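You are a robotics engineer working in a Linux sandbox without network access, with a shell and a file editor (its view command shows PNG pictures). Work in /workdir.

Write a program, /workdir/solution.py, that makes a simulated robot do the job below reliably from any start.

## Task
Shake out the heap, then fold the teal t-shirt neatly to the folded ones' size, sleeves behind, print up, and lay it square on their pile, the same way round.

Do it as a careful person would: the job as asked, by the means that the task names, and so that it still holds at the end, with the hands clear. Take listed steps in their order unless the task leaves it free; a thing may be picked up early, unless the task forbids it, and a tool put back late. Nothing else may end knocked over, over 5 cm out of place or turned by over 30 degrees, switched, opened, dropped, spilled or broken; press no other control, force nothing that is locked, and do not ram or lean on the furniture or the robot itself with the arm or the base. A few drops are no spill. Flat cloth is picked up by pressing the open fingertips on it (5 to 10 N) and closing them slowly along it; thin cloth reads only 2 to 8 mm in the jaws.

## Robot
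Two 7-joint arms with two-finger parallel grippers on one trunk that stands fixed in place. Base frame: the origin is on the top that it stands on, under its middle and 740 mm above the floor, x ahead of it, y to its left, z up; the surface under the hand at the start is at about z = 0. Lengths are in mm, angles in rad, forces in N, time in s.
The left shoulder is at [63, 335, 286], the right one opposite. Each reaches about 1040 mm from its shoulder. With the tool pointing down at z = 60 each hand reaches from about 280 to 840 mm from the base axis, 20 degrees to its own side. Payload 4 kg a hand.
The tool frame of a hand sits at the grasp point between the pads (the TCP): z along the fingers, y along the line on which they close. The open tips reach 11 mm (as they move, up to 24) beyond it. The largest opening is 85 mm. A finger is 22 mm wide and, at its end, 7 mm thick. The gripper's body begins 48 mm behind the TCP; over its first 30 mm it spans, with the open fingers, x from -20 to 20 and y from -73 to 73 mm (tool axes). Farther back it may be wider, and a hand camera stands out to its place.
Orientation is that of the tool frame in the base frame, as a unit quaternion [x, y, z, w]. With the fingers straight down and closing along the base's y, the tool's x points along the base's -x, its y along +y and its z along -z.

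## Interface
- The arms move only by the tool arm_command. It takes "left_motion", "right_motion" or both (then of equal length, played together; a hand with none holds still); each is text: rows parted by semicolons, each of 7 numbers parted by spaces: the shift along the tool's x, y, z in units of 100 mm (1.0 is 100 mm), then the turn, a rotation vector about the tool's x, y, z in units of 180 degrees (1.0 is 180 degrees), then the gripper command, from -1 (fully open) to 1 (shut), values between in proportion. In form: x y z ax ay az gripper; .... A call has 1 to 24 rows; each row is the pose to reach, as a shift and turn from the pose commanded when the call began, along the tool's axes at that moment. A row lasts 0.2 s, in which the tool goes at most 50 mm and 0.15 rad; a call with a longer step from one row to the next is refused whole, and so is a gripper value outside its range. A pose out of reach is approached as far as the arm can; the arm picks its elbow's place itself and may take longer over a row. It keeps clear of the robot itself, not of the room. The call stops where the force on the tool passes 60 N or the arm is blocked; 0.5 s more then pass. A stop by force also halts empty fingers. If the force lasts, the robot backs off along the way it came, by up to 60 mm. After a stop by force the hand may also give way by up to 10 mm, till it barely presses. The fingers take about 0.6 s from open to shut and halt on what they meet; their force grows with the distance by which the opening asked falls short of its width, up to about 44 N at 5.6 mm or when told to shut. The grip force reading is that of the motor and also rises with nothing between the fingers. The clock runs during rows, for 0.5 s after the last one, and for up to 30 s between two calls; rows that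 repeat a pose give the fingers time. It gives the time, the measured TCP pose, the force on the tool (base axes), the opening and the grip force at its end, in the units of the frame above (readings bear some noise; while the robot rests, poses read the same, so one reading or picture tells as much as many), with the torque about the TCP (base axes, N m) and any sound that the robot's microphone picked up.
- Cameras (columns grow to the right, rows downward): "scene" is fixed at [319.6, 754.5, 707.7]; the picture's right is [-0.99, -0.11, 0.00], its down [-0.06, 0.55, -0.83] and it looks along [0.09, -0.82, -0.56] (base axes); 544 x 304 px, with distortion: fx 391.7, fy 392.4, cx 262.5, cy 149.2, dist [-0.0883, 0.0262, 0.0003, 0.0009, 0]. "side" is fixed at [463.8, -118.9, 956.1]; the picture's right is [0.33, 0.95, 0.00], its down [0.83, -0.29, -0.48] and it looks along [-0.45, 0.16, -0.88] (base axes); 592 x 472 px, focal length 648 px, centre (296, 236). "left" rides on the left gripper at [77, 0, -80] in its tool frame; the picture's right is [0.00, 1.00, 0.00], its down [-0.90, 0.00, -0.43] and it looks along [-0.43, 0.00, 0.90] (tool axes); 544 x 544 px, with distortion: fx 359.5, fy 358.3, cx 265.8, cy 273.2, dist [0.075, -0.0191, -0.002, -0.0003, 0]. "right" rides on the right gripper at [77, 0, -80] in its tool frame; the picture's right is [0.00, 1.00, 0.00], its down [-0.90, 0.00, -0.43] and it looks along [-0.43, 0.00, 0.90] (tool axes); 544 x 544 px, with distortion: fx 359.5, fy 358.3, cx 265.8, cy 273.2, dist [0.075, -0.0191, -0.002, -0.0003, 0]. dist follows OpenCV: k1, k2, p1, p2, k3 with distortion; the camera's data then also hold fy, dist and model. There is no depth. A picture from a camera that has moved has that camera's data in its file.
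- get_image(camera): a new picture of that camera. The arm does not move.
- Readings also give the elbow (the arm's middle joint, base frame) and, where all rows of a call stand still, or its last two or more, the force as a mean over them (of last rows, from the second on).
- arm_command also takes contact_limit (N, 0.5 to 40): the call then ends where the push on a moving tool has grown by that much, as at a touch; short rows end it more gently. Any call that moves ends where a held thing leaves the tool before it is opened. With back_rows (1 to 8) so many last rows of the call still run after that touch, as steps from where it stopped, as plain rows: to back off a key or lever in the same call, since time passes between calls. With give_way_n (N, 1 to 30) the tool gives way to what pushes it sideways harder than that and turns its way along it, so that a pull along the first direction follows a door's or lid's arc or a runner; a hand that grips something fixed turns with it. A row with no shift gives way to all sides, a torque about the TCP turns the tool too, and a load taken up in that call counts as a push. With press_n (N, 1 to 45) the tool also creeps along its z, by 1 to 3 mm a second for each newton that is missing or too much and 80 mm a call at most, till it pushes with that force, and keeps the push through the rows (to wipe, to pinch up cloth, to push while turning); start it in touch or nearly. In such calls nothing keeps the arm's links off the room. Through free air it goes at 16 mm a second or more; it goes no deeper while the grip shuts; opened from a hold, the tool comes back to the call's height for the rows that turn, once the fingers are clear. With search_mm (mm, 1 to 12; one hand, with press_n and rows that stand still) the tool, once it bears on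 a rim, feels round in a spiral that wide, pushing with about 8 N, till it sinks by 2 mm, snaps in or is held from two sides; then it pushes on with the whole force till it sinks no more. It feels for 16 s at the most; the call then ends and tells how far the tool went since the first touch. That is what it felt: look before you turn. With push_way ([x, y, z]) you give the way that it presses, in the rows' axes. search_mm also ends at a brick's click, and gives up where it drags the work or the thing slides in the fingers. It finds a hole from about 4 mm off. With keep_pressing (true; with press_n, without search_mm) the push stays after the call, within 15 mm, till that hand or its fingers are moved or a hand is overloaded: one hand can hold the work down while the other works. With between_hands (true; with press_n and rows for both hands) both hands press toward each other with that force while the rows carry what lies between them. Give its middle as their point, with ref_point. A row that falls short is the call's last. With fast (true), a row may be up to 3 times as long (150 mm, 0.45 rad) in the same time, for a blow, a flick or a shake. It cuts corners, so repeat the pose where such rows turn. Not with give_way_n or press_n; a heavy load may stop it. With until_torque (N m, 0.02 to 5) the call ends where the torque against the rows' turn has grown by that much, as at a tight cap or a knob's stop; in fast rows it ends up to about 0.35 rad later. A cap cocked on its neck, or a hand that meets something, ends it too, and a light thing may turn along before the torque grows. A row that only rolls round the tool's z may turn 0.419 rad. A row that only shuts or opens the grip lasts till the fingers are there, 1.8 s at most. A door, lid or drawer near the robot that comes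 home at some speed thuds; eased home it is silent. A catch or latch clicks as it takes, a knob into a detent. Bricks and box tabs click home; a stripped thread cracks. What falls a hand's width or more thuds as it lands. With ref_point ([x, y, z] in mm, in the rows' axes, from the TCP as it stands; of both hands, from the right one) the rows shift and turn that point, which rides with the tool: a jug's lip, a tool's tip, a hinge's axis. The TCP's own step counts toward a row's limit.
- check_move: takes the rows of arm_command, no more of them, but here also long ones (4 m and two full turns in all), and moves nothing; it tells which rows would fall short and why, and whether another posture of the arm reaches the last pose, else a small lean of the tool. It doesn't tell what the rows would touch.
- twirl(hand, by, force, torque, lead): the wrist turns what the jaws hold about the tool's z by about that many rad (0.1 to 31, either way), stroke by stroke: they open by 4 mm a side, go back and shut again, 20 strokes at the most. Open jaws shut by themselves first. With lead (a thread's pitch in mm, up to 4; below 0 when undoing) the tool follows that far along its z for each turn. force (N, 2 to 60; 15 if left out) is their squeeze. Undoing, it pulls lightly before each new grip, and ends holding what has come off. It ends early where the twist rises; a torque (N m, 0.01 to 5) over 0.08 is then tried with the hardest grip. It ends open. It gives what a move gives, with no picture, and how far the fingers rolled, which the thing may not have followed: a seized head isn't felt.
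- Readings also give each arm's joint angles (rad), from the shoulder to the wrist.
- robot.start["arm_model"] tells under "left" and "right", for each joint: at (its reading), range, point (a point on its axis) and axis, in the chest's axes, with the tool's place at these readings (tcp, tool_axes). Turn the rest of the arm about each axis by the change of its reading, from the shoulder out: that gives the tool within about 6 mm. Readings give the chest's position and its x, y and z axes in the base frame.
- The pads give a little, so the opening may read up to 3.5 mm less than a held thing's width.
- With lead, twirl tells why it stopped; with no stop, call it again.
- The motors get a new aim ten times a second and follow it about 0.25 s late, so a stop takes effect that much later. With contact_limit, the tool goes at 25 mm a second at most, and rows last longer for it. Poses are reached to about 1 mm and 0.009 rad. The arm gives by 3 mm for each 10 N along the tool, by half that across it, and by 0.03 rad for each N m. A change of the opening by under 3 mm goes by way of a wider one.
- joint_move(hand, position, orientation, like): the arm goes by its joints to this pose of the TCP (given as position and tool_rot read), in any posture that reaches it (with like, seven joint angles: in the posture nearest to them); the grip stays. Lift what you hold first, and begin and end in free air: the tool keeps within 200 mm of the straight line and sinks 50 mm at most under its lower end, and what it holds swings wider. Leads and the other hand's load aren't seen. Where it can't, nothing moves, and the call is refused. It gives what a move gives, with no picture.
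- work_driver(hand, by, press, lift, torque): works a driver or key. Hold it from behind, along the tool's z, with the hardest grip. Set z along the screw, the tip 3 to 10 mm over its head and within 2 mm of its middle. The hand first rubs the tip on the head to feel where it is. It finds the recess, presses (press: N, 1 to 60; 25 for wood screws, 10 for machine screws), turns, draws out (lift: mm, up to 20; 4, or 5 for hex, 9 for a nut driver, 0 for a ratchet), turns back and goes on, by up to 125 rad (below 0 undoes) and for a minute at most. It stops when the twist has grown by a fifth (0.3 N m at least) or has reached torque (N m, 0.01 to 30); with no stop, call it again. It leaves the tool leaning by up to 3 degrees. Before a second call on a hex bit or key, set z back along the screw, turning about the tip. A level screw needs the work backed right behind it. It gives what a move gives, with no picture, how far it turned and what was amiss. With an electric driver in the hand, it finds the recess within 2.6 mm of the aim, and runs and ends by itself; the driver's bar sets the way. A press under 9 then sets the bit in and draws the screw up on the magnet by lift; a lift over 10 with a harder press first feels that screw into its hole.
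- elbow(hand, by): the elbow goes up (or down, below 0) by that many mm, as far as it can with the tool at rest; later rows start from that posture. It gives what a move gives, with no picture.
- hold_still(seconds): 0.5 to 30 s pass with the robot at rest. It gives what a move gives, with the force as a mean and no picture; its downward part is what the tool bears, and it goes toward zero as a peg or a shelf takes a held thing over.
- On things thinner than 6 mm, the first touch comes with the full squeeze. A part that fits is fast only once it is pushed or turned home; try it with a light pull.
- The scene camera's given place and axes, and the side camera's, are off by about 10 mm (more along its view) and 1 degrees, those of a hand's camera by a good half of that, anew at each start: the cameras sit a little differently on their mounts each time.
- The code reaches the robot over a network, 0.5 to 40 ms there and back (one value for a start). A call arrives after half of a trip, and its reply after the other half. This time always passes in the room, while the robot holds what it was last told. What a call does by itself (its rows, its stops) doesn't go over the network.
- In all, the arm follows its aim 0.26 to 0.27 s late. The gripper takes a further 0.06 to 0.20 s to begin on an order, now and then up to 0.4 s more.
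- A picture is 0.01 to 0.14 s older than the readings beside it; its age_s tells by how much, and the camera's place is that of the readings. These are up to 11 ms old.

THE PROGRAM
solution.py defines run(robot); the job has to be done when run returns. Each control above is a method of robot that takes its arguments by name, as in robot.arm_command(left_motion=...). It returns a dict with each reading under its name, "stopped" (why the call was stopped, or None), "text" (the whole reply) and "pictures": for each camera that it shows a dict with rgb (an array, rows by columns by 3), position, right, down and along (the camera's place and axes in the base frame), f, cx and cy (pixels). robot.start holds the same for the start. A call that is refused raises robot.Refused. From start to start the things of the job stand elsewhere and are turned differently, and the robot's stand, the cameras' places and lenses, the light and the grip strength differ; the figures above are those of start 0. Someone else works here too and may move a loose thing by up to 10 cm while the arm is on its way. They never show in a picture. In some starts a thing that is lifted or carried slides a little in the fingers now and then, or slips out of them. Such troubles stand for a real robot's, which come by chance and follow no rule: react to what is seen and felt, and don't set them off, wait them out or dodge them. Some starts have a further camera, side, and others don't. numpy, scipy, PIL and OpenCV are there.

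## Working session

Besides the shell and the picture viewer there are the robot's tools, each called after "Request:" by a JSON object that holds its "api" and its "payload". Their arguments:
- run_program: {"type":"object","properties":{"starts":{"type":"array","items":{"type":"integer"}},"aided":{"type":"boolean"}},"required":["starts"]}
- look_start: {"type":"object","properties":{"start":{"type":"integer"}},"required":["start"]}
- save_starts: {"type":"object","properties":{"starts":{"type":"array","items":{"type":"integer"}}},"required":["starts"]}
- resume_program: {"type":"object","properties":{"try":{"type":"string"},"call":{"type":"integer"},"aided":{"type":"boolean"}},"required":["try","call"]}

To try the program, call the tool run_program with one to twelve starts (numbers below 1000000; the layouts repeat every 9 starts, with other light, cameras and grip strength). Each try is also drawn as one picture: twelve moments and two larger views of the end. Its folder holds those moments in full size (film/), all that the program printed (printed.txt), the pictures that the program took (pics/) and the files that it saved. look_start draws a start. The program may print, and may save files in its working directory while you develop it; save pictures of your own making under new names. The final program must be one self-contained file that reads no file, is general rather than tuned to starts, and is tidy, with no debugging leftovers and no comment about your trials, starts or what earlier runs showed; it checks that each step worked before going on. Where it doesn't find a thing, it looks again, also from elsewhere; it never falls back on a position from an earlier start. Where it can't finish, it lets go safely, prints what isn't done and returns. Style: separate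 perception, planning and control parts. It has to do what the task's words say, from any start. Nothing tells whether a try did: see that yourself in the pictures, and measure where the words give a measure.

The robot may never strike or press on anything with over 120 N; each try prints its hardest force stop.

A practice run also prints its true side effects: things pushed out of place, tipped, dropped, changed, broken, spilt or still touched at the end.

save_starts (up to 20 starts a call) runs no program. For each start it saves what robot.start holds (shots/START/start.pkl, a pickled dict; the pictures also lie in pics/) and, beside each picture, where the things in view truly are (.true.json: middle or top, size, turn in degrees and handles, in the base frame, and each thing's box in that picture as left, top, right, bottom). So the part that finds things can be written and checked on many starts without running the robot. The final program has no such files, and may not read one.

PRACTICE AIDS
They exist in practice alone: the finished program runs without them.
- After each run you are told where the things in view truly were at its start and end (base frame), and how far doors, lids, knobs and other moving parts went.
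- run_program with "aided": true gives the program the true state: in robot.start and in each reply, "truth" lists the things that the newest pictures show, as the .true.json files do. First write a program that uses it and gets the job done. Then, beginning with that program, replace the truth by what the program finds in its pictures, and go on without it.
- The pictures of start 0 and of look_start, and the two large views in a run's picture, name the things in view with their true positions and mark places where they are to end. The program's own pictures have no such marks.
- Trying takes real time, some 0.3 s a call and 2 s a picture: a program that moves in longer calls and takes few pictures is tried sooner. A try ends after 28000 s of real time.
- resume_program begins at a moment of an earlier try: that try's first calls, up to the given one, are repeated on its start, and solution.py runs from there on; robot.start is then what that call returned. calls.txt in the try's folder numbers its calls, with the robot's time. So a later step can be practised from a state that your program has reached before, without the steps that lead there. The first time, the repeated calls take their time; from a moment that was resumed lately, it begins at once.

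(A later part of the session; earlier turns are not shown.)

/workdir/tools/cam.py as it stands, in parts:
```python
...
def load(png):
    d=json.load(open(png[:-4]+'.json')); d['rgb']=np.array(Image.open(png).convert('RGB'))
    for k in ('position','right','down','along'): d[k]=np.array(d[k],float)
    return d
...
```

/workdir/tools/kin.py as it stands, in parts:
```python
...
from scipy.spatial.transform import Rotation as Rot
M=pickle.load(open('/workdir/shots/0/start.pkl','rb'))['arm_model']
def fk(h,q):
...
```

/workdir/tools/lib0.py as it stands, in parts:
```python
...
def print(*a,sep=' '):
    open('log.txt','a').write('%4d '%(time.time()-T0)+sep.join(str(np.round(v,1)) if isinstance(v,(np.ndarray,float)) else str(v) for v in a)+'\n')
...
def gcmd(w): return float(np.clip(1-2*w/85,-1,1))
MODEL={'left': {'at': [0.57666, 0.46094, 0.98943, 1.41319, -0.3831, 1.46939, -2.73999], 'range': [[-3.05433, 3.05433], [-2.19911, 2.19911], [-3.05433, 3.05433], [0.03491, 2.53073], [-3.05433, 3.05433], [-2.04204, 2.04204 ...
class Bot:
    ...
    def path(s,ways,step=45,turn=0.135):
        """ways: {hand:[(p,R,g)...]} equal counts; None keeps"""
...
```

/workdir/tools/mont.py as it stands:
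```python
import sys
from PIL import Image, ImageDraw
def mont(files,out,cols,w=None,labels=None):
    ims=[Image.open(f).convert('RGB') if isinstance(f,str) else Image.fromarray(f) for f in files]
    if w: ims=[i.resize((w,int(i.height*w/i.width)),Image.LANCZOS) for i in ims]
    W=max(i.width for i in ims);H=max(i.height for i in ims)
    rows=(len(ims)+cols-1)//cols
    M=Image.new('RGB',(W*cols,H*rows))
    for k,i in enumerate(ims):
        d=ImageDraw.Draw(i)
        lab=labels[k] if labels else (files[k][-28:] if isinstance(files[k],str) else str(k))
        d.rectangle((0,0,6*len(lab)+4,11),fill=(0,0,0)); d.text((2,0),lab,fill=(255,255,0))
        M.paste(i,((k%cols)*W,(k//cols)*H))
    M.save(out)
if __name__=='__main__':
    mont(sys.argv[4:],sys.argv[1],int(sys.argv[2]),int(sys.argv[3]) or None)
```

```bash
mkdir -p /workdir/src && cd /workdir && cat > src/a_head.py <<'E'
"""Shake out the teal t-shirt, fold it like the folded ones and lay it on their pile.

Lengths are in mm and angles in degrees, in the robot's base frame. A hand's pose is the
vector [x, y, z, yaw, lean_x, lean_y, opening]: at yaw -180 the jaws close along y and the hand
camera is on the far side; the lean tells which way and how far the wrist tips from upright.
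"""
import itertools
from dataclasses import dataclass

import cv2
import numpy as np
from scipy import ndimage, optimize
from scipy.spatial.transform import Rotation

HANDS = ("left", "right")


class Trouble(Exception):
    """A step did not work as planned."""


def heading(angle):
    return np.array([np.cos(np.radians(angle)), np.sin(np.radians(angle))])


def bearing(vector):
    return float(np.degrees(np.arctan2(vector[1], vector[0])))


def wrap(angle, period=360):
    return (angle + period / 2) % period - period / 2


def across(vector):
    return np.array([-vector[1], vector[0]])


def distance(a, b):
    return float(np.linalg.norm(np.subtract(a, b)))


E
cat > src/c_arms.py <<'E'
# ------------------------------------------------------------------ planning: arms

FRONT_WALL, RIGHT_WALL = 728, -432
SHELF_EDGE = np.array([515, 685])
POLE = np.array([[20, 0, 50, 60], [-20, 0, 170, 35], [-60, 0, 290, 35], [-100, 0, 410, 35]])
HAND_BALLS = np.array([[0, 0, -10, 20], [0, 28, -65, 30], [0, -28, -65, 30], [0, 0, -125, 45],
                       [0, 0, -190, 45], [0, 0, -250, 48], [0, 0, -310, 50],
                       [80, 0, -88, 22], [62, 0, -175, 32]])
FINGER_REACH = 24


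def pose(point, z, yaw=-180, lean=(0, 0), opening=0):
    return np.array([point[0], point[1], z, yaw, lean[0], lean[1], opening], float)


def tool_axes(poses):
    flat = np.radians(np.reshape(poses, (-1, 7)))
    zero = np.zeros(len(flat))
    tilt = Rotation.from_rotvec(np.c_[-flat[:, 5], flat[:, 4], zero])
    turn = Rotation.from_rotvec(np.c_[zero, zero, flat[:, 3]])
    axes = (tilt * turn).as_matrix() @ np.diag([-1.0, 1.0, -1.0])
    return axes.reshape(np.shape(poses)[:-1] + (3, 3))


def tips_at(point, z, yaw, lean, opening=0):
    """The pose that puts the fingertips at this point and height."""
    result = pose(point, z, yaw, lean, opening)
    result[:3] -= FINGER_REACH * tool_axes(result)[:, 2]
    return result


def shifted(start, shift, opening=None):
    result = np.array(start, float)
    result[:3] += shift
    if opening is not None:
        result[6] = opening
    return result


def subdivide(routes, step, turn):
    """Fills in the hands' routes (arrays [..., waypoint, 7]) in step with each other."""
    legs = {hand: np.diff(route, axis=-2) for hand, route in routes.items()}
    sizes = [np.maximum(np.linalg.norm(leg[..., :3], axis=-1) / step,
                        np.linalg.norm(leg[..., 3:6], axis=-1) / turn) for leg in legs.values()]
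    counts = np.max([size.reshape(-1, size.shape[-1]).max(0) for size in sizes], axis=0)
    counts = np.maximum(np.ceil(counts), 1).astype(int)
    leg = np.repeat(np.arange(len(counts)), counts)
    part = np.concatenate([np.arange(1, n + 1) / n for n in counts])[:, None]
    return {hand: routes[hand][..., leg, :] + part * legs[hand][..., leg, :] for hand in routes}


class Arm:
    """Kinematics of one arm, for many postures at once; its body is a chain of balls."""

    def __init__(self, model, chest):
        self.rest = np.array(model["at"])
        self.limits = np.array(model["range"]).T
        self.points = np.array(model["point"]) + chest
        self.axes = np.array(model["axis"]) / np.linalg.norm(model["axis"], axis=1)[:, None]
        self.skews = np.array([np.cross(np.eye(3), axis) for axis in self.axes])
        self.tcp = np.array(model["tcp"]) + chest
        self.tool = np.array(model["tool_axes"]).T
        self.radii = np.r_[[50] * 3, [48] * 6, [52], [44] * 3, HAND_BALLS[:, 3]]

    def forward(self, joints):
        turn = np.tile(np.eye(3), (len(joints), 1, 1))
        shift = np.zeros((len(joints), 3))
        points, axes = [], []
        for k, angle in enumerate((joints - self.rest).T[:, :, None, None]):
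            points.append(turn @ self.points[k] + shift)
            axes.append(turn @ self.axes[k])
            skew = self.skews[k]
            turn = turn @ (np.eye(3) + np.sin(angle) * skew + (1 - np.cos(angle)) * (skew @ skew))
            shift = points[k] - turn @ self.points[k]
        return turn @ self.tcp + shift, turn @ self.tool, np.stack(points, 1), np.stack(axes, 1)

    def solve(self, joints, poses, rounds):
        """The nearest postures that reach the poses, and by how much they miss them."""
        wanted = tool_axes(poses)
        for left in range(rounds, -1, -1):
            tcp, tool, points, axes = self.forward(joints)
            twist = np.cross(tool, wanted, axis=1).sum(2) / 2
            error = np.c_[(poses[:, :3] - tcp) / 300, twist]
            if left:
                rates = np.concatenate([np.cross(axes, tcp[:, None] - points) / 300, axes], 2)
                gram = rates.transpose(0, 2, 1) @ rates + 1e-3 * np.eye(6)
                change = (rates @ np.linalg.solve(gram, error[..., None]))[..., 0]
                change /= np.maximum(1, np.abs(change).max(1, keepdims=True) / 0.4)
                joints = np.clip(joints + change, self.limits[0] + 0.04, self.limits[1] - 0.04)
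        return joints, 300 * np.linalg.norm(error, axis=1)

    def balls(self, joints):
        tcp, tool, points, _ = self.forward(joints)
        shoulder, elbow, wrist = (points[:, None, k] for k in (1, 3, 5))
        return np.concatenate([
            shoulder * [1, 1, 0] + np.array([50, 130, 210])[:, None] * [0, 0, 1],
            shoulder + np.linspace(0, 1, 7)[:, None] * (elbow - shoulder),
            elbow + np.linspace(0.25, 0.75, 3)[:, None] * (wrist - elbow),
            tcp[:, None] + HAND_BALLS[:, :3] @ tool.transpose(0, 2, 1)], 1)

    def follow(self, joints, paths):
        """Balls along each path [option, step, 7], and each path's least clearance from the room."""
        joints = np.tile(joints, (len(paths), 1))
        balls, reached = [], np.ones(len(paths), bool)
        for poses in paths.transpose(1, 0, 2):
            joints, miss = self.solve(joints, poses, 3)
            reached &= miss < 6
            balls.append(self.balls(joints))
        balls = np.stack(balls, 1)
        shelf = np.linalg.norm(np.maximum(SHELF_EDGE - balls[..., ::2], 0), axis=-1)
        pole = (np.linalg.norm(balls[..., None, :] - POLE[:, :3], axis=-1) - POLE[:, 3]).min(-1)
        room = np.min([FRONT_WALL - balls[..., 0], balls[..., 1] - RIGHT_WALL, shelf, pole], 0)
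        own = (np.linalg.norm(balls[:, :, 13:, None] - balls[:, :, None, :7], axis=-1)
               - self.radii[13:, None] - self.radii[:7]).min((1, 2, 3))
        clearance = np.minimum((room - self.radii).min((1, 2)), own)
        return balls, np.where(reached, clearance, -np.inf)

    def elbow_up(self, hand, target):
        """The posture for a pose in which the elbow stands above the line to the wrist."""
        wrist = target[:3] + tool_axes(target) @ HAND_BALLS[6, :3]
        base = np.radians(bearing(wrist - self.points[1])) * self.axes[0, 2]
        return self.solve(np.array([[base, 0.4, 0, 1.6, 0, 1.1, 0]]), target[None], 30)[0][0]


class RoutePlanner:
    """Picks, out of several ways to do a move, the cheapest that keeps both arms clear."""

    def __init__(self, start):
        chest = np.array(start["chest position"], float)
        self.arms = {hand: Arm(start["arm_model"][hand], chest) for hand in HANDS}

    def choose(self, joints, poses, options):
        """options: for each moving hand a list of (cost, waypoints). Gives (cost, routes) or None."""
        length = len(next(iter(options.values()))[0][1])
        offered = {hand: options.get(hand, [(0, [poses[hand]] * length)]) for hand in HANDS}
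        routes = {hand: np.array([[poses[hand], *way] for _, way in offered[hand]]) for hand in HANDS}
        paths = subdivide(routes, 60, 20)
        balls, clear, ranked = {}, {}, {}
        for hand in HANDS:
            balls[hand], clear[hand] = self.arms[hand].follow(joints[hand], paths[hand])
            costs = np.array([cost for cost, _ in offered[hand]]) + self.crowding(clear[hand])
            ranked[hand] = [(costs[k], k) for k in np.flatnonzero(clear[hand] > 0)]
        reach = self.arms["left"].radii[:, None] + self.arms["right"].radii
        best = None
        for (cost_l, i), (cost_r, j) in sorted(itertools.product(ranked["left"], ranked["right"]),
                                               key=lambda pair: pair[0][0] + pair[1][0]):
            if best and best[0] <= cost_l + cost_r:
                break
            gaps = np.linalg.norm(balls["left"][i][:, :, None] - balls["right"][j][:, None], axis=-1)
            gap = (gaps - reach).min()
            cost = cost_l + cost_r + self.crowding(gap)
            if gap > 0 and (best is None or cost < best[0]):
                picks = {"left": i, "right": j}
                best = cost, {hand: routes[hand][picks[hand], 1:] for hand in options}
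        return best

    @staticmethod
    def crowding(clearance):
        return 1.5 * np.clip(25 - clearance, 0, 25)


E
cat > src/e_control.py <<'E'
# ------------------------------------------------------------------ control

class Hands:
    """Moves the two hands along routes of poses and checks that they got there."""

    def __init__(self, robot):
        self.robot = robot
        self.reading = robot.start
        self.planner = RoutePlanner(robot.start)
        self.aim = {hand: pose((0, 0), 0, opening=self.width(hand)) for hand in HANDS}

    def position(self, hand):
        return np.array(self.reading[hand + "_position"], float)

    def axes(self, hand):
        return Rotation.from_quat(self.reading[hand + "_tool_rot"]).as_matrix()

    def width(self, hand):
        return self.reading[hand + "_gripper_width"]

    def pose(self, hand):
        """The measured pose, with the opening last asked for."""
        axes, aim = self.axes(hand), self.aim[hand]
        up = -axes[:, 2]
        lean = heading(bearing(up)) * np.degrees(np.arccos(min(up[2], 1)))
        left_over = tool_axes(pose((0, 0), 0, aim[3], lean)).T @ axes
        yaw = aim[3] - bearing(left_over[:, 0])
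        return pose(self.position(hand), self.position(hand)[2], yaw, lean, aim[6])

    def plan(self, options):
        joints = {hand: np.array(self.reading[hand + "_joint angles"]) for hand in HANDS}
        return self.planner.choose(joints, {hand: self.pose(hand) for hand in HANDS}, options)

    def rows(self, hand, poses):
        axes = self.axes(hand)
        shifts = (poses[:, :3] - self.position(hand)) @ axes / 100
        turns = Rotation.from_matrix(axes.T @ tool_axes(poses)).as_rotvec() / np.pi
        grips = np.clip(1 - 2 * poses[:, 6] / 85, -1, 1)
        return "; ".join(" ".join(f"{value:.5f}" for value in row) for row in np.c_[shifts, turns, grips])

    def play(self, paths, **options):
        """Plays one pose a row; gives why the robot stopped early, if it did."""
        for first in range(0, len(next(iter(paths.values()))), 24):
            part = {hand: np.array(path[first:first + 24]) for hand, path in paths.items()}
            motions = {hand + "_motion": self.rows(hand, poses) for hand, poses in part.items()}
            self.reading = self.robot.arm_command(**motions, **options)
            self.aim.update({hand: poses[-1] for hand, poses in part.items()})
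            if self.reading["stopped"]:
                return self.reading["stopped"]
            if not options.keys() & {"press_n", "contact_limit"}:
                for hand in part:
                    if distance(self.position(hand), self.aim[hand][:3]) > 15:
                        return f"the {hand} hand fell short"
        return None

    def travel(self, routes, step=45, **options):
        routes = {hand: np.array([self.pose(hand), *route]) for hand, route in routes.items()}
        if step > 50:
            options["fast"] = True
        return self.play(subdivide(routes, step, min(step / 6, 20)), **options)

    def move(self, routes, step=45):
        stopped = self.travel(routes, step)
        if stopped:
            raise Trouble(stopped)

    def take_posture(self, hand, target):
        """Goes to a pose by the joints, which also puts the elbow on top."""
        self.reading = self.robot.joint_move(
            hand=hand, position=target[:3].tolist(),
            orientation=Rotation.from_matrix(tool_axes(target)).as_quat().tolist(),
            like=self.planner.arms[hand].elbow_up(hand, target).tolist())
        self.aim[hand] = np.r_[target[:6], self.aim[hand][6]]

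    def picture(self):
        return self.robot.get_image(camera="left")["pictures"]["left"]


E
cat > /tmp/cal.py <<'E'
exec(open('/workdir/src/a_head.py').read()+open('/workdir/src/c_arms.py').read())
import pickle
st=pickle.load(open('/workdir/shots/0/start.pkl','rb'))
CAM=np.array([[0,1,0],[-.903,0,-.43],[-.43,0,.903]]).T
def cam(p,m):
    T=tool_axes(p); A=T@CAM; return p[:3]+T@[77,0,-80]+A@m[:3], A@Rotation.from_rotvec(m[3:]).as_matrix()
def pr(p,m,P):
    c,A=cam(p,m); d=(P-c)@A; return d[:2]/d[2]*359
def pl(p,m,uv,z):
    c,A=cam(p,m); r=A@np.r_[uv/359,1]; return (c+r*(z-c[2])/r[2])[:2]
W=pose((320,110),500,-180,(-12,0)); L=np.array([130,525,42.])
def test(views,name):
    rng=np.random.default_rng(0); E=[];E0=[];Z=[]
    for t in range(40):
        m=np.r_[rng.normal(0,[3,3,5]),rng.normal(0,.006,3)]
        obs=[pr(v,m,L)+rng.normal(0,.4,2) for v in views]
        f=lambda x: np.r_[np.concatenate([(pr(v,x[:6],x[6:])-o)/.5 for v,o in zip(views,obs)]),x[:3]/[3,3,5],x[3:6]/.006]
        x=optimize.least_squares(f,np.r_[np.zeros(6),L+10],x_scale=[1,1,1,.002,.002,.002,1,1,1]).x
        for P in ([620,270,0],[620,-50,0],[200,270,0],[200,-50,0]):
            uv=pr(W,m,np.array(P,float)); E.append(distance(pl(W,x[:6],uv,0),P[:2])); E0.append(distance(pl(W,np.zeros(6),uv,0),P[:2]))
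        Z.append(x[8]-42)
    print(name,'raw',np.round(np.percentile(E0,[50,95]),1),'cal',np.round(np.percentile(E,[50,95]),1),'z',np.std(Z).round(1),[np.round(pr(v,np.zeros(6),L)).tolist() for v in views])
test([pose((300,480),400,y) for y in (-90,-180,-270)],'vertical')
test([pose((260,500),420,-90),pose((260,400),420,-180,(-12,0)),pose((260,560),420,-270)],'b')
test([pose((260,600),420,-90,(0,-10)),pose((200,560),250,-180,(-12,0)),pose((260,450),420,-270,(0,10))],'c')
test([pose((280,560),430,-100),pose((220,560),250,-180,(-12,0)),pose((280,480),430,-260),pose((200,300),480,-180,(-12,0))],'d')
test([pose((280,560),430,-100),pose((220,560),250,-180,(-12,0)),pose((280,480),430,-260),pose((380,480),400,-180,(0,0))],'e')
E
python3 /tmp/cal.py
```

```text
vertical raw [ 6.8 13.1] cal [ 4.  10.3] z 24.1 [[-149.0, -140.0], [-32.0, 25.0], [136.0, -63.0]]
b raw [ 6.8 13.1] cal [2.2 4.8] z 6.1 [[-107.0, -124.0], [-89.0, 52.0], [108.0, -132.0]]
c raw [ 6.8 13.1] cal [3.2 8.2] z 8.4 [[-95.0, 5.0], [39.0, 61.0], [95.0, 5.0]]
d raw [ 6.3 11.1] cal [1.5 3.6] z 3.6 [[-106.0, -57.0], [38.0, 81.0], [103.0, -50.0], [-147.0, 1.0]]
e raw [ 6.3 11.1] cal [2.  4.6] z 5.0 [[-106.0, -57.0], [38.0, 81.0], [103.0, -50.0], [-30.0, 72.0]]
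```

```bash
cd /workdir && cat > src/dev_log.py <<'E'
import time as _t, pickle as _pk
_T0=_t.time()
def log(*a):
    open('log.txt','a').write('%4d '%(_t.time()-_T0)+' '.join(str(np.round(v,1).tolist()) if isinstance(v,(np.ndarray,float,np.floating)) else str(v) for v in a)+'\n')
_STD=('clock','left_','right_','chest')
def extras(r): return ' | '.join(l for l in r['text'].split('\n') if not l.startswith(_STD) and 'allow a turn' not in l)
E
cat > exp2.py <<'E'
def run(robot):
    H=Hands(robot); out=[]
    def show(tag):
        r=H.reading; log(tag,r['clock'],*[(H.pose(h).round().tolist(),r[h+'_elbow']) for h in HANDS],extras(r))
    def pic(tag):
        r=robot.get_image(camera='left'); out.append((tag,r['pictures']['left'],r.get('truth')))
    H.take_posture('left',pose((330,430),400,-180)); show('jl')
    H.take_posture('right',pose((430,-150),230,-180)); show('jr')
    for p in [pose((280,480),430,-260,opening=85),pose((220,560),250,-180,(-12,0),85),pose((280,560),430,-100,opening=85),pose((220,320),480,-180,(-12,0),85),pose((320,110),500,-180,(-12,0),85)]:
        pl=H.plan({'left':[(0,[p])]}); log('plan',pl and pl[0]); log(H.travel({'left':[p]},110)); show('v'); pic('v')
    for by in (100,-30,100):
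        H.reading=robot.elbow(hand='right',by=by); show('elbow')
    log(H.travel({'left':[pose((380,280),250)],'right':[pose((400,-80),250)]},110)); show('home')
    rng=np.random.default_rng(int(abs(robot.start['left_position'][0])*10)); chk=[]
    joints={h:np.array(H.reading[h+'_joint angles']) for h in HANDS}
    n=0
    while n<40:
        a=rng.uniform([130,-100],[620,350]); b=a+heading(rng.uniform(-220,40))*rng.uniform(110,380)
        if not(130<b[0]<620 and -130<b[1]<350): continue
        T={h:pose(p,rng.choice([36,36,36,200]),rng.uniform(-280,-80),heading(rng.uniform(0,360))*rng.choice([0,12,25])) for h,p in zip(HANDS,(a,b))}
        paths=subdivide({h:np.array([[H.pose(h),T[h]]]) for h in HANDS},60,20)
        B={h:H.planner.arms[h].follow(joints[h],paths[h]) for h in HANDS}; R=H.planner.arms['left'].radii
        gap=(np.linalg.norm(B['left'][0][0][:,:,None]-B['right'][0][0][:,None],axis=-1)-R[:,None]-R).min()
        if gap<-45 or (gap>40 and rng.random()<.9): continue
        n+=1
        try: t=robot.check_move(**{h+'_motion':H.rows(h,paths[h][0]) for h in HANDS})['text']
        except robot.Refused as e: t='REF '+str(e)
        chk.append((joints,paths,gap,{h:B[h][1][0] for h in HANDS},t))
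    _pk.dump((out,chk),open('data.pkl','wb')); log('done')
E
cat src/a_head.py src/c_arms.py src/e_control.py src/dev_log.py exp2.py > solution.py; python3 -c "import ast;ast.parse(open('solution.py').read())"
```

```text
(no output)
```

Request:
{"api": "run_program", "payload": {"starts": [0,1,2,3,4,5,6,7,8], "aided": true}}

```text
start 0: the program ran to its end; ended at 38 s after 56 calls; force stops 0; side effects: none; picture: runs/010_start0/film.png
truly, at the start (base frame, mm): teal t-shirt middle [204.0, 22.0, 32.0], its own corners (two of the hem, then the upper outer ends) [[200.0, 101.0, 1.0], [209.0, 29.0, 1.0], [106.0, -27.0, 1.0], [281.0, 77.0, 1.0]], the middle of its top edge [182.0, -62.0, 5.0], 20% lying open; shirt basket middle [361.0, -305.0, 25.0], turned 178.0 degrees
truly, at the end (base frame, mm): teal t-shirt middle [204.0, 22.0, 32.0], its own corners (two of the hem, then the upper outer ends) [[200.0, 101.0, 1.0], [209.0, 29.0, 1.0], [106.0, -27.0, 1.0], [281.0, 77.0, 1.0]], the middle of its top edge [182.0, -62.0, 5.0], 20% lying open; shirt basket middle [361.0, -305.0, 25.0], turned 178.0 degrees; folded yellow t-shirt middle [174.0, 534.0, 31.0], turned -70.0 degrees; folded pink t-shirt middle [172.0, 540.0, 10.0], turned -73.0 degrees

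start 1: the program ran to its end; ended at 35 s after 56 calls; force stops 0; side effects: none; picture: runs/010_start1/film.png
truly, at the start (base frame, mm): teal t-shirt middle [204.0, 22.0, 32.0], its own corners (two of the hem, then the upper outer ends) [[200.0, 101.0, 1.0], [209.0, 29.0, 1.0], [106.0, -27.0, 1.0], [281.0, 77.0, 1.0]], the middle of its top edge [182.0, -62.0, 5.0], 20% lying open; shirt basket middle [394.0, -295.0, 25.0], turned -169.0 degrees; folded yellow t-shirt middle [203.0, 530.0, 31.0], turned -80.0 degrees
truly, at the end (base frame, mm): teal t-shirt middle [204.0, 22.0, 32.0], its own corners (two of the hem, then the upper outer ends) [[200.0, 101.0, 1.0], [209.0, 29.0, 1.0], [106.0, -27.0, 1.0], [281.0, 77.0, 1.0]], the middle of its top edge [182.0, -62.0, 5.0], 20% lying open; shirt basket middle [394.0, -295.0, 25.0], turned -169.0 degrees; folded yellow t-shirt middle [203.0, 530.0, 31.0], turned -80.0 degrees; folded pink t-shirt middle [203.0, 539.0, 10.0], turned -83.0 degrees

start 2: the program ran to its end; ended at 33 s after 56 calls; force stops 0; side effects: none; picture: runs/010_start2/film.png
truly, at the start (base frame, mm): teal t-shirt middle [204.0, 22.0, 32.0], its own corners (two of the hem, then the upper outer ends) [[200.0, 101.0, 1.0], [209.0, 29.0, 1.0], [106.0, -27.0, 1.0], [281.0, 77.0, 1.0]], the middle of its top edge [182.0, -62.0, 5.0], 20% lying open; shirt basket middle [372.0, -285.0, 25.0], turned 166.0 degrees
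truly, at the end (base frame, mm): teal t-shirt middle [204.0, 22.0, 32.0], its own corners (two of the hem, then the upper outer ends) [[200.0, 101.0, 1.0], [209.0, 29.0, 1.0], [106.0, -27.0, 1.0], [281.0, 77.0, 1.0]], the middle of its top edge [182.0, -62.0, 5.0], 20% lying open; shirt basket middle [372.0, -285.0, 25.0], turned 166.0 degrees; folded yellow t-shirt middle [185.0, 536.0, 31.0], turned -63.0 degrees; folded pink t-shirt middle [181.0, 534.0, 10.0], turned -65.0 degrees

start 3: the program ran to its end; ended at 37 s after 56 calls; force stops 0; side effects: none; picture: runs/010_start3/film.png
truly, at the start (base frame, mm): teal t-shirt middle [186.0, 28.0, 32.0], its own corners (two of the hem, then the upper outer ends) [[190.0, -51.0, 1.0], [181.0, 21.0, 1.0], [284.0, 77.0, 1.0], [109.0, -27.0, 1.0]], the middle of its top edge [208.0, 112.0, 5.0], 20% lying open; shirt basket middle [342.0, -280.0, 25.0], turned 168.0 degrees
truly, at the end (base frame, mm): teal t-shirt middle [186.0, 28.0, 32.0], its own corners (two of the hem, then the upper outer ends) [[190.0, -51.0, 1.0], [181.0, 21.0, 1.0], [284.0, 77.0, 1.0], [109.0, -27.0, 1.0]], the middle of its top edge [208.0, 112.0, 5.0], 20% lying open; shirt basket middle [342.0, -280.0, 25.0], turned 168.0 degrees; folded yellow t-shirt middle [128.0, 533.0, 31.0], turned -70.0 degrees; folded pink t-shirt middle [126.0, 537.0, 10.0], turned -73.0 degrees

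start 4: the program ran to its end; ended at 36 s after 56 calls; force stops 0; side effects: none; picture: runs/010_start4/film.png
truly, at the start (base frame, mm): teal t-shirt middle [186.0, 28.0, 32.0], its own corners (two of the hem, then the upper outer ends) [[190.0, -51.0, 1.0], [181.0, 21.0, 1.0], [284.0, 78.0, 1.0], [109.0, -27.0, 1.0]], the middle of its top edge [208.0, 112.0, 5.0], 20% lying open; shirt basket middle [344.0, -294.0, 25.0], turned 173.0 degrees
truly, at the end (base frame, mm): teal t-shirt middle [186.0, 28.0, 32.0], its own corners (two of the hem, then the upper outer ends) [[190.0, -51.0, 1.0], [181.0, 21.0, 1.0], [284.0, 78.0, 1.0], [109.0, -27.0, 1.0]], the middle of its top edge [208.0, 112.0, 5.0], 20% lying open; shirt basket middle [344.0, -294.0, 25.0], turned 173.0 degrees; folded yellow t-shirt middle [143.0, 522.0, 31.0], turned -75.0 degrees; folded pink t-shirt middle [142.0, 531.0, 10.0], turned -77.0 degrees

start 5: the program ran to its end; ended at 37 s after 56 calls; force stops 0; side effects: none; picture: runs/010_start5/film.png
truly, at the start (base frame, mm): teal t-shirt middle [186.0, 28.0, 32.0], its own corners (two of the hem, then the upper outer ends) [[190.0, -51.0, 1.0], [181.0, 21.0, 1.0], [284.0, 78.0, 1.0], [109.0, -27.0, 1.0]], the middle of its top edge [208.0, 112.0, 5.0], 20% lying open; shirt basket middle [379.0, -313.0, 25.0], turned -176.0 degrees
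truly, at the end (base frame, mm): teal t-shirt middle [186.0, 28.0, 32.0], its own corners (two of the hem, then the upper outer ends) [[190.0, -51.0, 1.0], [181.0, 21.0, 1.0], [284.0, 78.0, 1.0], [109.0, -27.0, 1.0]], the middle of its top edge [208.0, 112.0, 5.0], 20% lying open; shirt basket middle [379.0, -313.0, 25.0], turned -176.0 degrees; folded yellow t-shirt middle [117.0, 516.0, 31.0], turned -77.0 degrees; folded pink t-shirt middle [116.0, 525.0, 10.0], turned -79.0 degrees

start 6: the program ran to its end; ended at 36 s after 56 calls; force stops 0; side effects: none; picture: runs/010_start6/film.png
truly, at the start (base frame, mm): teal t-shirt middle [204.0, 22.0, 32.0], its own corners (two of the hem, then the upper outer ends) [[200.0, 101.0, 1.0], [209.0, 29.0, 1.0], [106.0, -27.0, 1.0], [281.0, 77.0, 1.0]], the middle of its top edge [182.0, -62.0, 5.0], 20% lying open; shirt basket middle [338.0, -311.0, 25.0], turned 179.0 degrees
truly, at the end (base frame, mm): teal t-shirt middle [204.0, 22.0, 32.0], its own corners (two of the hem, then the upper outer ends) [[200.0, 101.0, 1.0], [209.0, 29.0, 1.0], [106.0, -27.0, 1.0], [281.0, 77.0, 1.0]], the middle of its top edge [182.0, -62.0, 5.0], 20% lying open; shirt basket middle [338.0, -311.0, 25.0], turned 179.0 degrees; folded yellow t-shirt middle [156.0, 531.0, 31.0], turned -75.0 degrees; folded pink t-shirt middle [155.0, 540.0, 10.0], turned -78.0 degrees

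start 7: the program ran to its end; ended at 36 s after 56 calls; force stops 0; side effects: none; picture: runs/010_start7/film.png
truly, at the start (base frame, mm): teal t-shirt middle [186.0, 28.0, 32.0], its own corners (two of the hem, then the upper outer ends) [[190.0, -51.0, 1.0], [181.0, 21.0, 1.0], [284.0, 77.0, 1.0], [109.0, -27.0, 1.0]], the middle of its top edge [208.0, 112.0, 5.0], 20% lying open; shirt basket middle [374.0, -313.0, 25.0], turned -177.0 degrees; folded yellow t-shirt middle [159.0, 522.0, 31.0], turned -83.0 degrees
truly, at the end (base frame, mm): teal t-shirt middle [186.0, 28.0, 32.0], its own corners (two of the hem, then the upper outer ends) [[190.0, -51.0, 1.0], [181.0, 21.0, 1.0], [284.0, 77.0, 1.0], [109.0, -27.0, 1.0]], the middle of its top edge [208.0, 112.0, 5.0], 20% lying open; shirt basket middle [374.0, -313.0, 25.0], turned -177.0 degrees; folded yellow t-shirt middle [159.0, 522.0, 31.0], turned -83.0 degrees; folded pink t-shirt middle [160.0, 530.0, 10.0], turned -86.0 degrees

start 8: the program ran to its end; ended at 38 s after 56 calls; force stops 0; side effects: none; picture: runs/010_start8/film.png
truly, at the start (base frame, mm): teal t-shirt middle [204.0, 22.0, 32.0], its own corners (two of the hem, then the upper outer ends) [[200.0, 101.0, 1.0], [209.0, 29.0, 1.0], [106.0, -27.0, 1.0], [281.0, 77.0, 1.0]], the middle of its top edge [182.0, -62.0, 5.0], 20% lying open; shirt basket middle [337.0, -283.0, 25.0], turned 173.0 degrees
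truly, at the end (base frame, mm): teal t-shirt middle [204.0, 22.0, 32.0], its own corners (two of the hem, then the upper outer ends) [[200.0, 101.0, 1.0], [209.0, 29.0, 1.0], [106.0, -27.0, 1.0], [281.0, 77.0, 1.0]], the middle of its top edge [182.0, -62.0, 5.0], 20% lying open; shirt basket middle [337.0, -283.0, 25.0], turned 173.0 degrees; folded yellow t-shirt middle [151.0, 541.0, 31.0], turned -80.0 degrees; folded pink t-shirt middle [150.0, 550.0, 10.0], turned -83.0 degrees
```

```bash
cd /workdir; cut -c1-330 runs/010_start0/log.txt; for s in 1 2 3 4 5 6 7 8; do tail -1 runs/010_start$s/log.txt; done; python3 - <<'E'
import pickle,re,glob
rows=[]
for s in range(9):
    out,chk=pickle.load(open(f'runs/010_start{s}/data.pkl','rb'))
    for j,p,gap,cl,t in chk: rows.append((gap,cl['left'],cl['right'],t))
rows.sort(key=lambda r:r[0])
for r in rows[::5]: print('%4.0f %5.0f %5.0f'%r[:3],r[3][:200].replace('\n',' | '))
E
python3 tools/mont.py view/a.png 5 400 runs/010_start{0,2,5,7}/pics/0[0-9][1-9]_left.png runs/010_start{0,2,5,7}/pics/010_left.png
```

```text
   8 jl 9.7 ([330.0, 429.0, 400.0, -180.0, 0.0, 0.0, 85.0], [35.6, 325.9, 704.8]) ([357.0, -120.0, 361.0, 0.0, -0.0, -0.0, 85.0], [117.2, -320.2, 703.0]) 
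  15 jr 18.7 ([330.0, 430.0, 400.0, -180.0, 0.0, 0.0, 85.0], [35.6, 325.9, 704.8]) ([430.0, -150.0, 230.0, -180.0, 0.0, -0.0, 85.0], [181.5, -268.7, 686.7]) 
  15 plan 0.0
  17 None
  17 v 20.7 ([280.0, 480.0, 430.0, -260.0, -0.0, 0.0, 85.0], [-12.6, 372.9, 696.6]) ([430.0, -150.0, 230.0, -180.0, 0.0, -0.0, 85.0], [181.5, -268.7, 686.7]) 
  19 plan 0.0
  20 None
  20 v 22.3 ([219.0, 560.0, 250.0, -180.0, -12.0, -0.0, 85.0], [-22.4, 341.1, 695.2]) ([430.0, -150.0, 230.0, -180.0, 0.0, -0.0, 85.0], [181.5, -268.7, 686.7]) 
  22 plan 0.0
  23 None
  23 v 24.6 ([281.0, 560.0, 431.0, -100.0, 0.0, 0.0, 85.0], [61.8, 338.0, 706.8]) ([430.0, -150.0, 230.0, -180.0, 0.0, -0.0, 85.0], [181.5, -268.7, 686.7]) 
  25 plan 0.0
  27 None
  27 v 26.9 ([221.0, 321.0, 479.0, -180.0, -12.0, -0.0, 85.0], [-129.9, 342.9, 663.5]) ([430.0, -150.0, 230.0, -180.0, 0.0, -0.0, 85.0], [181.5, -268.7, 686.7]) 
  28 plan 0.0
  30 None
  30 v 28.3 ([319.0, 110.0, 499.0, -180.0, -12.0, -0.0, 85.0], [62.0, 335.0, 706.7]) ([430.0, -150.0, 230.0, -180.0, 0.0, -0.0, 85.0], [181.5, -268.7, 686.7]) 
  32 elbow 29.1 ([320.0, 111.0, 499.0, -180.0, -12.0, -0.0, 85.0], [58.6, 338.0, 706.7]) ([430.0, -150.0, 230.0, -180.0, 0.0, -0.0, 85.0], [181.5, -268.7, 686.7]) right hand out of reach, approached as far as the arm can: row 1
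  33 elbow 31.7 ([320.0, 111.0, 499.0, -180.0, -12.0, -0.0, 85.0], [58.6, 338.0, 706.7]) ([430.0, -150.0, 230.0, -180.0, 0.0, -0.0, 85.0], [141.8, -156.3, 659.7]) 
  36 elbow 34.2 ([319.0, 111.0, 499.0, -180.0, -12.0, -0.0, 85.0], [56.1, 336.7, 706.4]) ([430.0, -150.0, 230.0, -180.0, 0.0, -0.0, 85.0], [172.8, -263.6, 685.2]) right hand out of reach, approached as far as the arm can: row 1
  37 None
  37 home 36.3 ([378.0, 280.0, 252.0, -180.0, 0.0, -0.0, 0.0], [104.7, 345.3, 702.7]) ([400.0, -80.0, 249.0, -180.0, 0.0, 0.0, 0.0], [163.8, -246.6, 684.7]) 
  60 done
  56 done
  58 done
  58 done
  61 done
  52 done
  54 done
  60 done
  57 done
 -45   137    48 right hand would fall short: row 5 (row 5: the arm would meet the other arm; short by 50.0 mm and 0.087 rad; another posture of the arm reaches the last pose)
 -44   154    48 left hand would fall short: row 6 (row 6: the arm would meet the other arm; short by 9.0 mm and 0.035 rad; another posture of the arm reaches the last pose) | right hand would fall short: row 6 (row 6: 
 -43   152  -inf right hand would fall short: row 5, 6 (row 5: joint 6 at its end (1 is at the shoulder); short by 55.0 mm and 0.14 rad; no clear posture reaches the last pose from here)
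 -42  -inf    48 left hand would fall short: row 7, 8, 9 (row 7: joint 4 at its end (1 is at the shoulder); short by 19.0 mm and 0.087 rad; no clear posture reaches the last pose from here; it does with the tool turne
 -41    77    48 right hand would fall short: row 4, 5 (row 4: the arm would meet the other arm; short by 29.0 mm and 0.087 rad; another posture of the arm reaches the last pose)
 -40    80  -inf left hand would fall short: row 7 (row 7: the arm would meet the robot's body; short by 20.0 mm and 0.017 rad; another posture of the arm reaches the last pose)
 -38   150    48 left hand would fall short: row 4, 5 (row 4: the arm would meet the other arm; short by 11.0 mm and 0.017 rad; another posture of the arm reaches the last pose) | right hand would fall short: row 4, 5, 
 -37   154    49 left hand would fall short: row 8 (row 8: the arm would meet the other arm; short by 7.0 mm and 0.017 rad; another posture of the arm reaches the last pose) | right hand would fall short: row 9 (row 9: 
 -36   127    48 every row is in reach
 -34   101    48 every row is in reach
 -32    76    49 every row is in reach
 -31   159    48 left hand would fall short: row 6 (row 6: the arm would meet the other arm; short by 37.0 mm and 0.14 rad; no clear posture reaches the last pose from here; it does with the tool turned by [0.122, -0.
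 -28   145    48 left hand would fall short: row 8 (row 8: the arm would meet the other arm; short by 24.0 mm and 0.105 rad; another posture of the arm reaches the last pose)
 -26   -17  -inf right hand would fall short: row 8 (row 8: joint 4 at its end (1 is at the shoulder); short by 39.0 mm and 0.052 rad; no clear posture reaches the last pose from here; it does with the tool turned by 
 -24   140    48 right hand would fall short: row 7, 8 (row 7: the arm would meet the other arm; short by 18.0 mm and 0.07 rad; no clear posture reaches the last pose from here; it does with the tool turned by [0.262,
 -24   164    48 every row is in reach
 -22  -inf    49 left hand would fall short: row 6, 7 (row 6: the arm would meet the other arm; short by 30.0 mm and 0.157 rad; another posture of the arm reaches the last pose) | right hand would fall short: row 6 (row
 -21   117    48 left hand would fall short: row 6 (row 6: the arm would meet the other arm; short by 9.0 mm and 0.035 rad; another posture of the arm reaches the last pose) | right hand would fall short: row 5, 6 (row 
 -20   152    49 every row is in reach
 -18    30    48 left hand would fall short: row 8 (row 8: the arm would meet the other arm; short by 13.0 mm and 0.035 rad; another posture of the arm reaches the last pose)
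 -15   165    48 every row is in reach
 -14   146    48 right hand would fall short: row 6, 7 (row 6: the arm would meet the other arm; short by 46.0 mm and 0.14 rad; no clear posture reaches the last pose from here; it does with the tool turned by [0.227,
 -13  -inf    48 left hand would fall short: row 6, 7 (row 6: joint 4 at its end (1 is at the shoulder); short by 32.0 mm and 0.087 rad; no clear posture reaches the last pose from here; it does with the tool turned b
 -10   113    49 every row is in reach
 -10   138  -inf every row is in reach
  -8    70  -inf right hand would fall short: row 6, 7 (row 6: the arm would meet the other arm; short by 47.0 mm and 0.105 rad; no clear posture reaches the last pose from here; it does with the tool turned by [0.506
  -6   152    48 every row is in reach
  -5   131    48 every row is in reach
  -4   124    48 every row is in reach
  -3   143    48 every row is in reach
  -1   142    48 every row is in reach
  -0    48  -inf right hand would fall short: row 7, 8 (row 7: joint 4 at its end (1 is at the shoulder); short by 35.0 mm and 0.07 rad; no clear posture reaches the last pose from here)
   0   158    48 every row is in reach
   1   117    48 every row is in reach
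   4   149    48 left hand would fall short: row 5 (row 5: the arm would meet the other arm; short by 30.0 mm and 0.209 rad; another posture of the arm reaches the last pose)
   5   148    48 every row is in reach
   6   139    48 every row is in reach
   6   140    48 every row is in reach
   7   164    48 every row is in reach
   8   104    48 every row is in reach
   8  -inf    48 every row is in reach
  10  -inf    48 left hand would fall short: row 6 (row 6: joint 4 at its end (1 is at the shoulder); short by 36.0 mm and 0.227 rad; no clear posture reaches the last pose from here; it does with the tool turned by [
  11   147    48 every row is in reach
  13   132  -inf right hand would fall short: row 5, 6, 7, 8 (row 5: joint 4 at its end (1 is at the shoulder); short by 20.0 mm and 0.017 rad; no clear posture reaches the last pose from here)
  14   157    47 every row is in reach
  14    57    48 every row is in reach
  15   161    47 every row is in reach
  16  -inf    48 every row is in reach
  19  -inf    48 left hand would fall short: row 5, 6 (row 5: joint 4 at its end (1 is at the shoulder); short by 21.0 mm and 0.07 rad; no clear posture reaches the last pose from here; it does with the tool turned by
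  20    60    48 every row is in reach
  22   143    48 every row is in reach
  23   145    48 every row is in reach
  25   149    47 every row is in reach
  26   150    48 every row is in reach
  27   148    48 every row is in reach
  27   158    48 every row is in reach
  28   134    47 every row is in reach
  29  -inf    48 every row is in reach
  31   124  -inf right hand would fall short: row 5 (row 5: joint 4 at its end (1 is at the shoulder); short by 30.0 mm and 0.105 rad; no clear posture reaches the last pose from here; it does with the tool turned by 
  32   109    48 every row is in reach
  33   146    48 every row is in reach
  34  -inf    48 left hand would fall short: row 4, 5 (row 4: joint 4 at its end (1 is at the shoulder); short by 29.0 mm and 0.14 rad; no clear posture reaches the last pose from here; it does with the tool turned by
  36    33    49 every row is in reach
  37   167    48 every row is in reach
  48   139    47 every row is in reach
  58   -40    18 every row is in reach
  77   138    48 every row is in reach
  83  -inf    48 left hand would fall short: row 6 (row 6: joint 4 at its end (1 is at the shoulder); short by 56.0 mm and 0.175 rad; no clear posture reaches the last pose from here; it does with the tool turned by [
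 107   107    48 every row is in reach
 127   155    48 every row is in reach
 157    16    47 every row is in reach
 192   157    48 every row is in reachTraceback (most recent call last):
  File "/workdir/tools/mont.py", line 16, in <module>
    mont(sys.argv[4:],sys.argv[1],int(sys.argv[2]),int(sys.argv[3]) or None)
    ~~~~^^^^^^^^^^^^^^^^^^^^^^^^^^^^^^^^^^^^^^^^^^^^^^^^^^^^^^^^^^^^^^^^^^^^
  File "/workdir/tools/mont.py", line 4, in mont
    ims=[Image.open(f).convert('RGB') if isinstance(f,str) else Image.fromarray(f) for f in files]
         ~~~~~~~~~~^^^
    fp = builtins.open(filename, "rb")
FileNotFoundError: [Errno 2] No such file or directory: 'runs/010_start0/pics/010_left.png'
```

View /workdir/view/a.png

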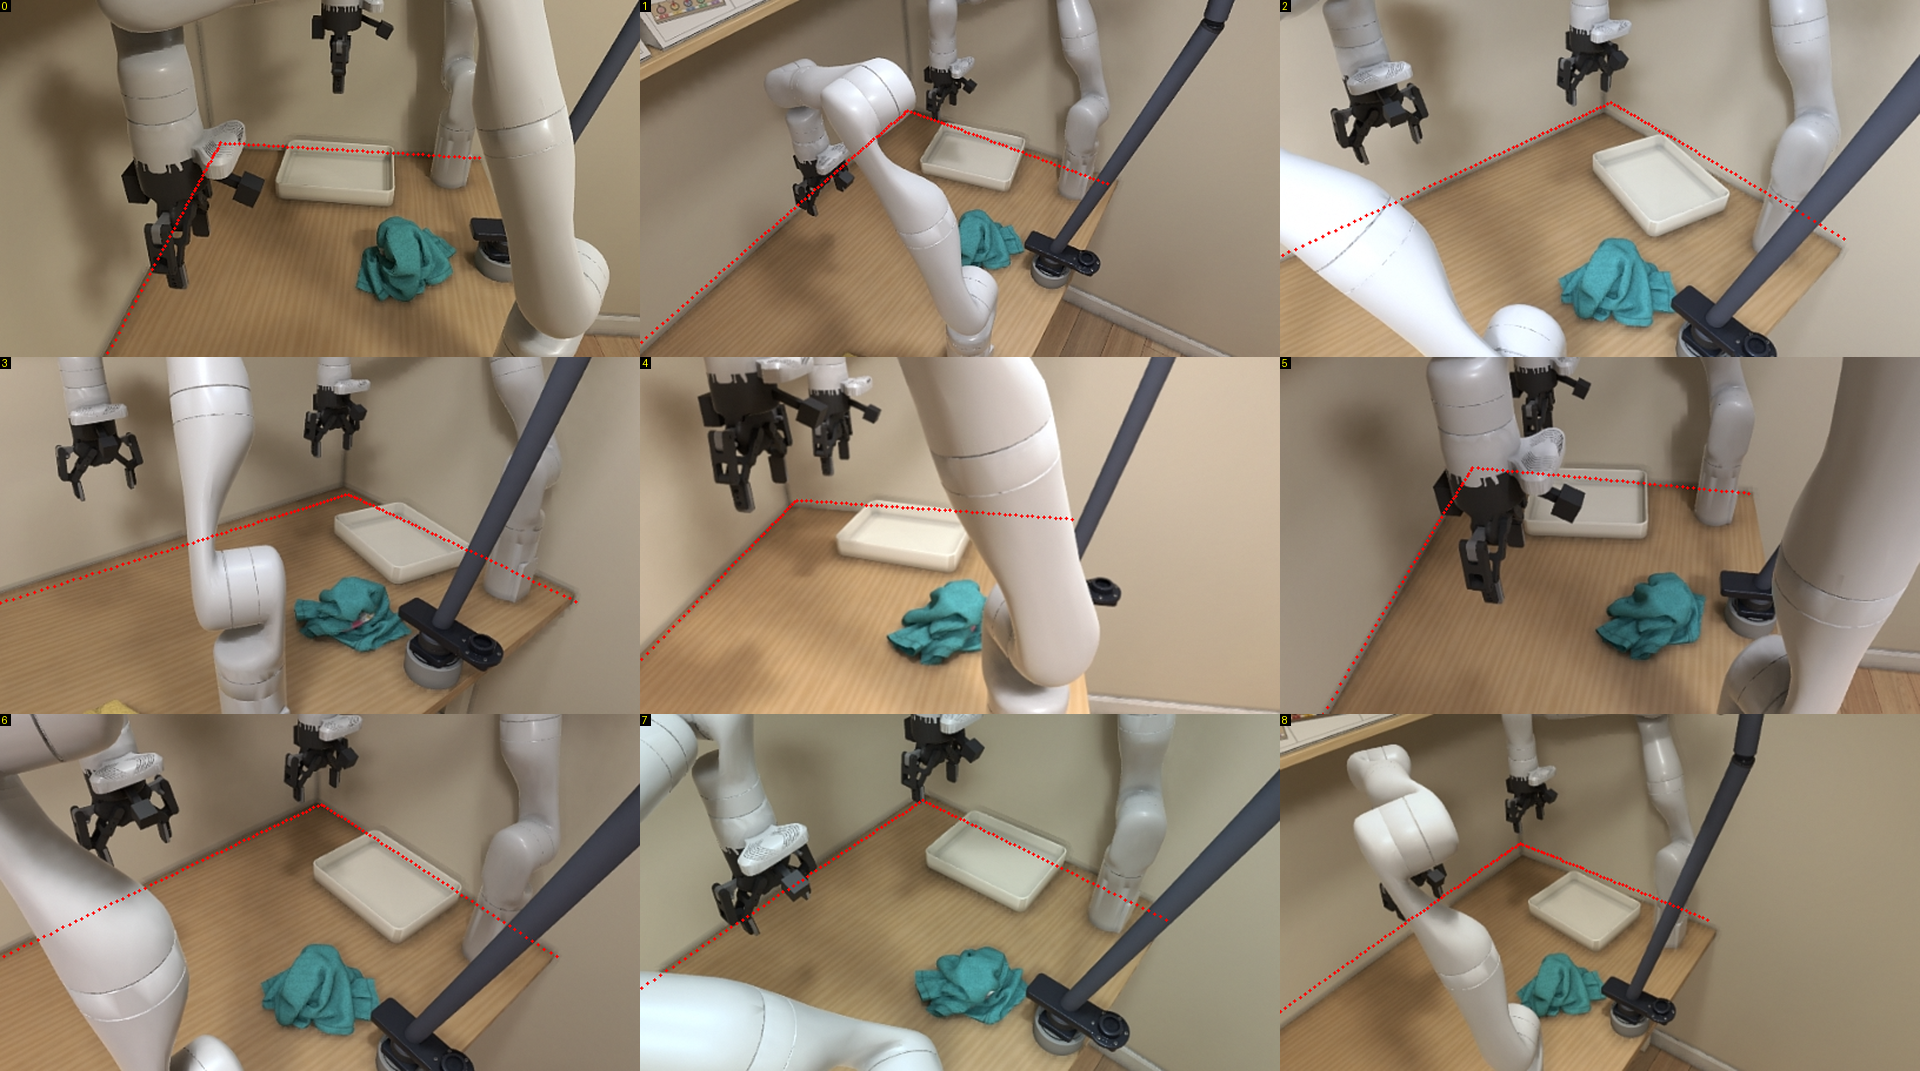

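```bash
cd /workdir && python3 - <<'E'
import pickle,re,glob,numpy as np
exec(open('/workdir/src/a_head.py').read()+open('/workdir/src/c_arms.py').read())
st=pickle.load(open('/workdir/shots/0/start.pkl','rb')); P=RoutePlanner(st); R=P.arms['left'].radii
for s in range(9):
    out,chk=pickle.load(open(f'runs/010_start{s}/data.pkl','rb'))
    for j,p,gap,cl,t in chk:
        ok='every' in t; m=min(gap,*cl.values())
        if (m>0 and not ok) or (ok and gap>0 and m<0):
            B={h:P.arms[h].follow(j[h],p[h])[0][0] for h in HANDS}
            G=np.linalg.norm(B['left'][:,:,None]-B['right'][:,None],axis=-1)-R[:,None]-R
            print('%4.0f %5.0f %5.0f'%(gap,*cl.values()),np.array(np.unravel_index(G.argmin(),G.shape)),[p[h][0,-1,:6].round().astype(int).tolist() for h in HANDS],t[:90].replace('\n',' | '))
E
python3 tools/mont.py view/a.png 5 400 $(ls runs/010_start{0,2,5,7}/pics/*_left.png | grep -v 000_)
```

```text
  29  -inf    48 [ 4 20 15] [[168, 111, 36, -256, -24, -6], [280, 12, 36, -169, -14, -21]] every row is in reach
  17  -inf    48 [ 5 19 11] [[181, 46, 200, -85, 5, -24], [292, -69, 36, -164, -1, -12]] every row is in reach
  24     9  -inf [ 6  6 12] [[612, 283, 200, -126, 11, -6], [383, 314, 36, -252, -22, 12]] every row is in reach
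   1   163    48 [ 3 19 19] [[343, 44, 36, -257, -9, -8], [145, 159, 36, -278, 0, 0]] left hand would fall short: row 5 (row 5: the arm would meet the other arm; short by 42.0 
   4   149    48 [ 3 17 20] [[442, 162, 36, -276, -6, 11], [315, 123, 200, -102, -13, 22]] left hand would fall short: row 5 (row 5: the arm would meet the other arm; short by 30.0 
   8  -inf    48 [ 4 20 15] [[165, 132, 36, -247, 0, 0], [325, 103, 36, -112, -7, -10]] every row is in reach
  26  -inf    48 [ 7 17  6] [[154, -99, 200, -88, -25, -3], [415, 92, 36, -238, 0, 0]] every row is in reach
   5  -inf    48 [ 4 14 15] [[172, 52, 36, -85, 0, 0], [319, 147, 36, -84, 2, -12]] every row is in reach
  76  -inf    47 [ 4 20 15] [[239, 45, 36, -261, -24, 7], [398, -18, 36, -81, -2, -25]] every row is in reach
  16  -inf    48 [ 5 14 14] [[320, 229, 36, -115, -4, 11], [446, 186, 36, -273, 0, 0]] every row is in reach
  30  -inf    49 [ 5 11 10] [[318, 205, 36, -107, -17, -18], [443, 167, 36, -254, 0, 0]] every row is in reach
   6  -inf    49 [ 5 20 16] [[363, 293, 36, -203, -12, -1], [437, 187, 36, -250, 0, 0]] every row is in reach
  58   -40    18 [ 5 21 21] [[599, 326, 36, -262, 23, -11], [615, 92, 36, -156, 0, 0]] every row is in reach
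  11  -inf    48 [ 6 20 16] [[286, 323, 36, -195, 0, 0], [452, 252, 36, -251, 0, 0]] every row is in reach
 221  -inf    47 [ 1 14 15] [[158, 116, 36, -99, 0, 0], [435, -105, 36, -80, 17, -18]] every row is in reach
```

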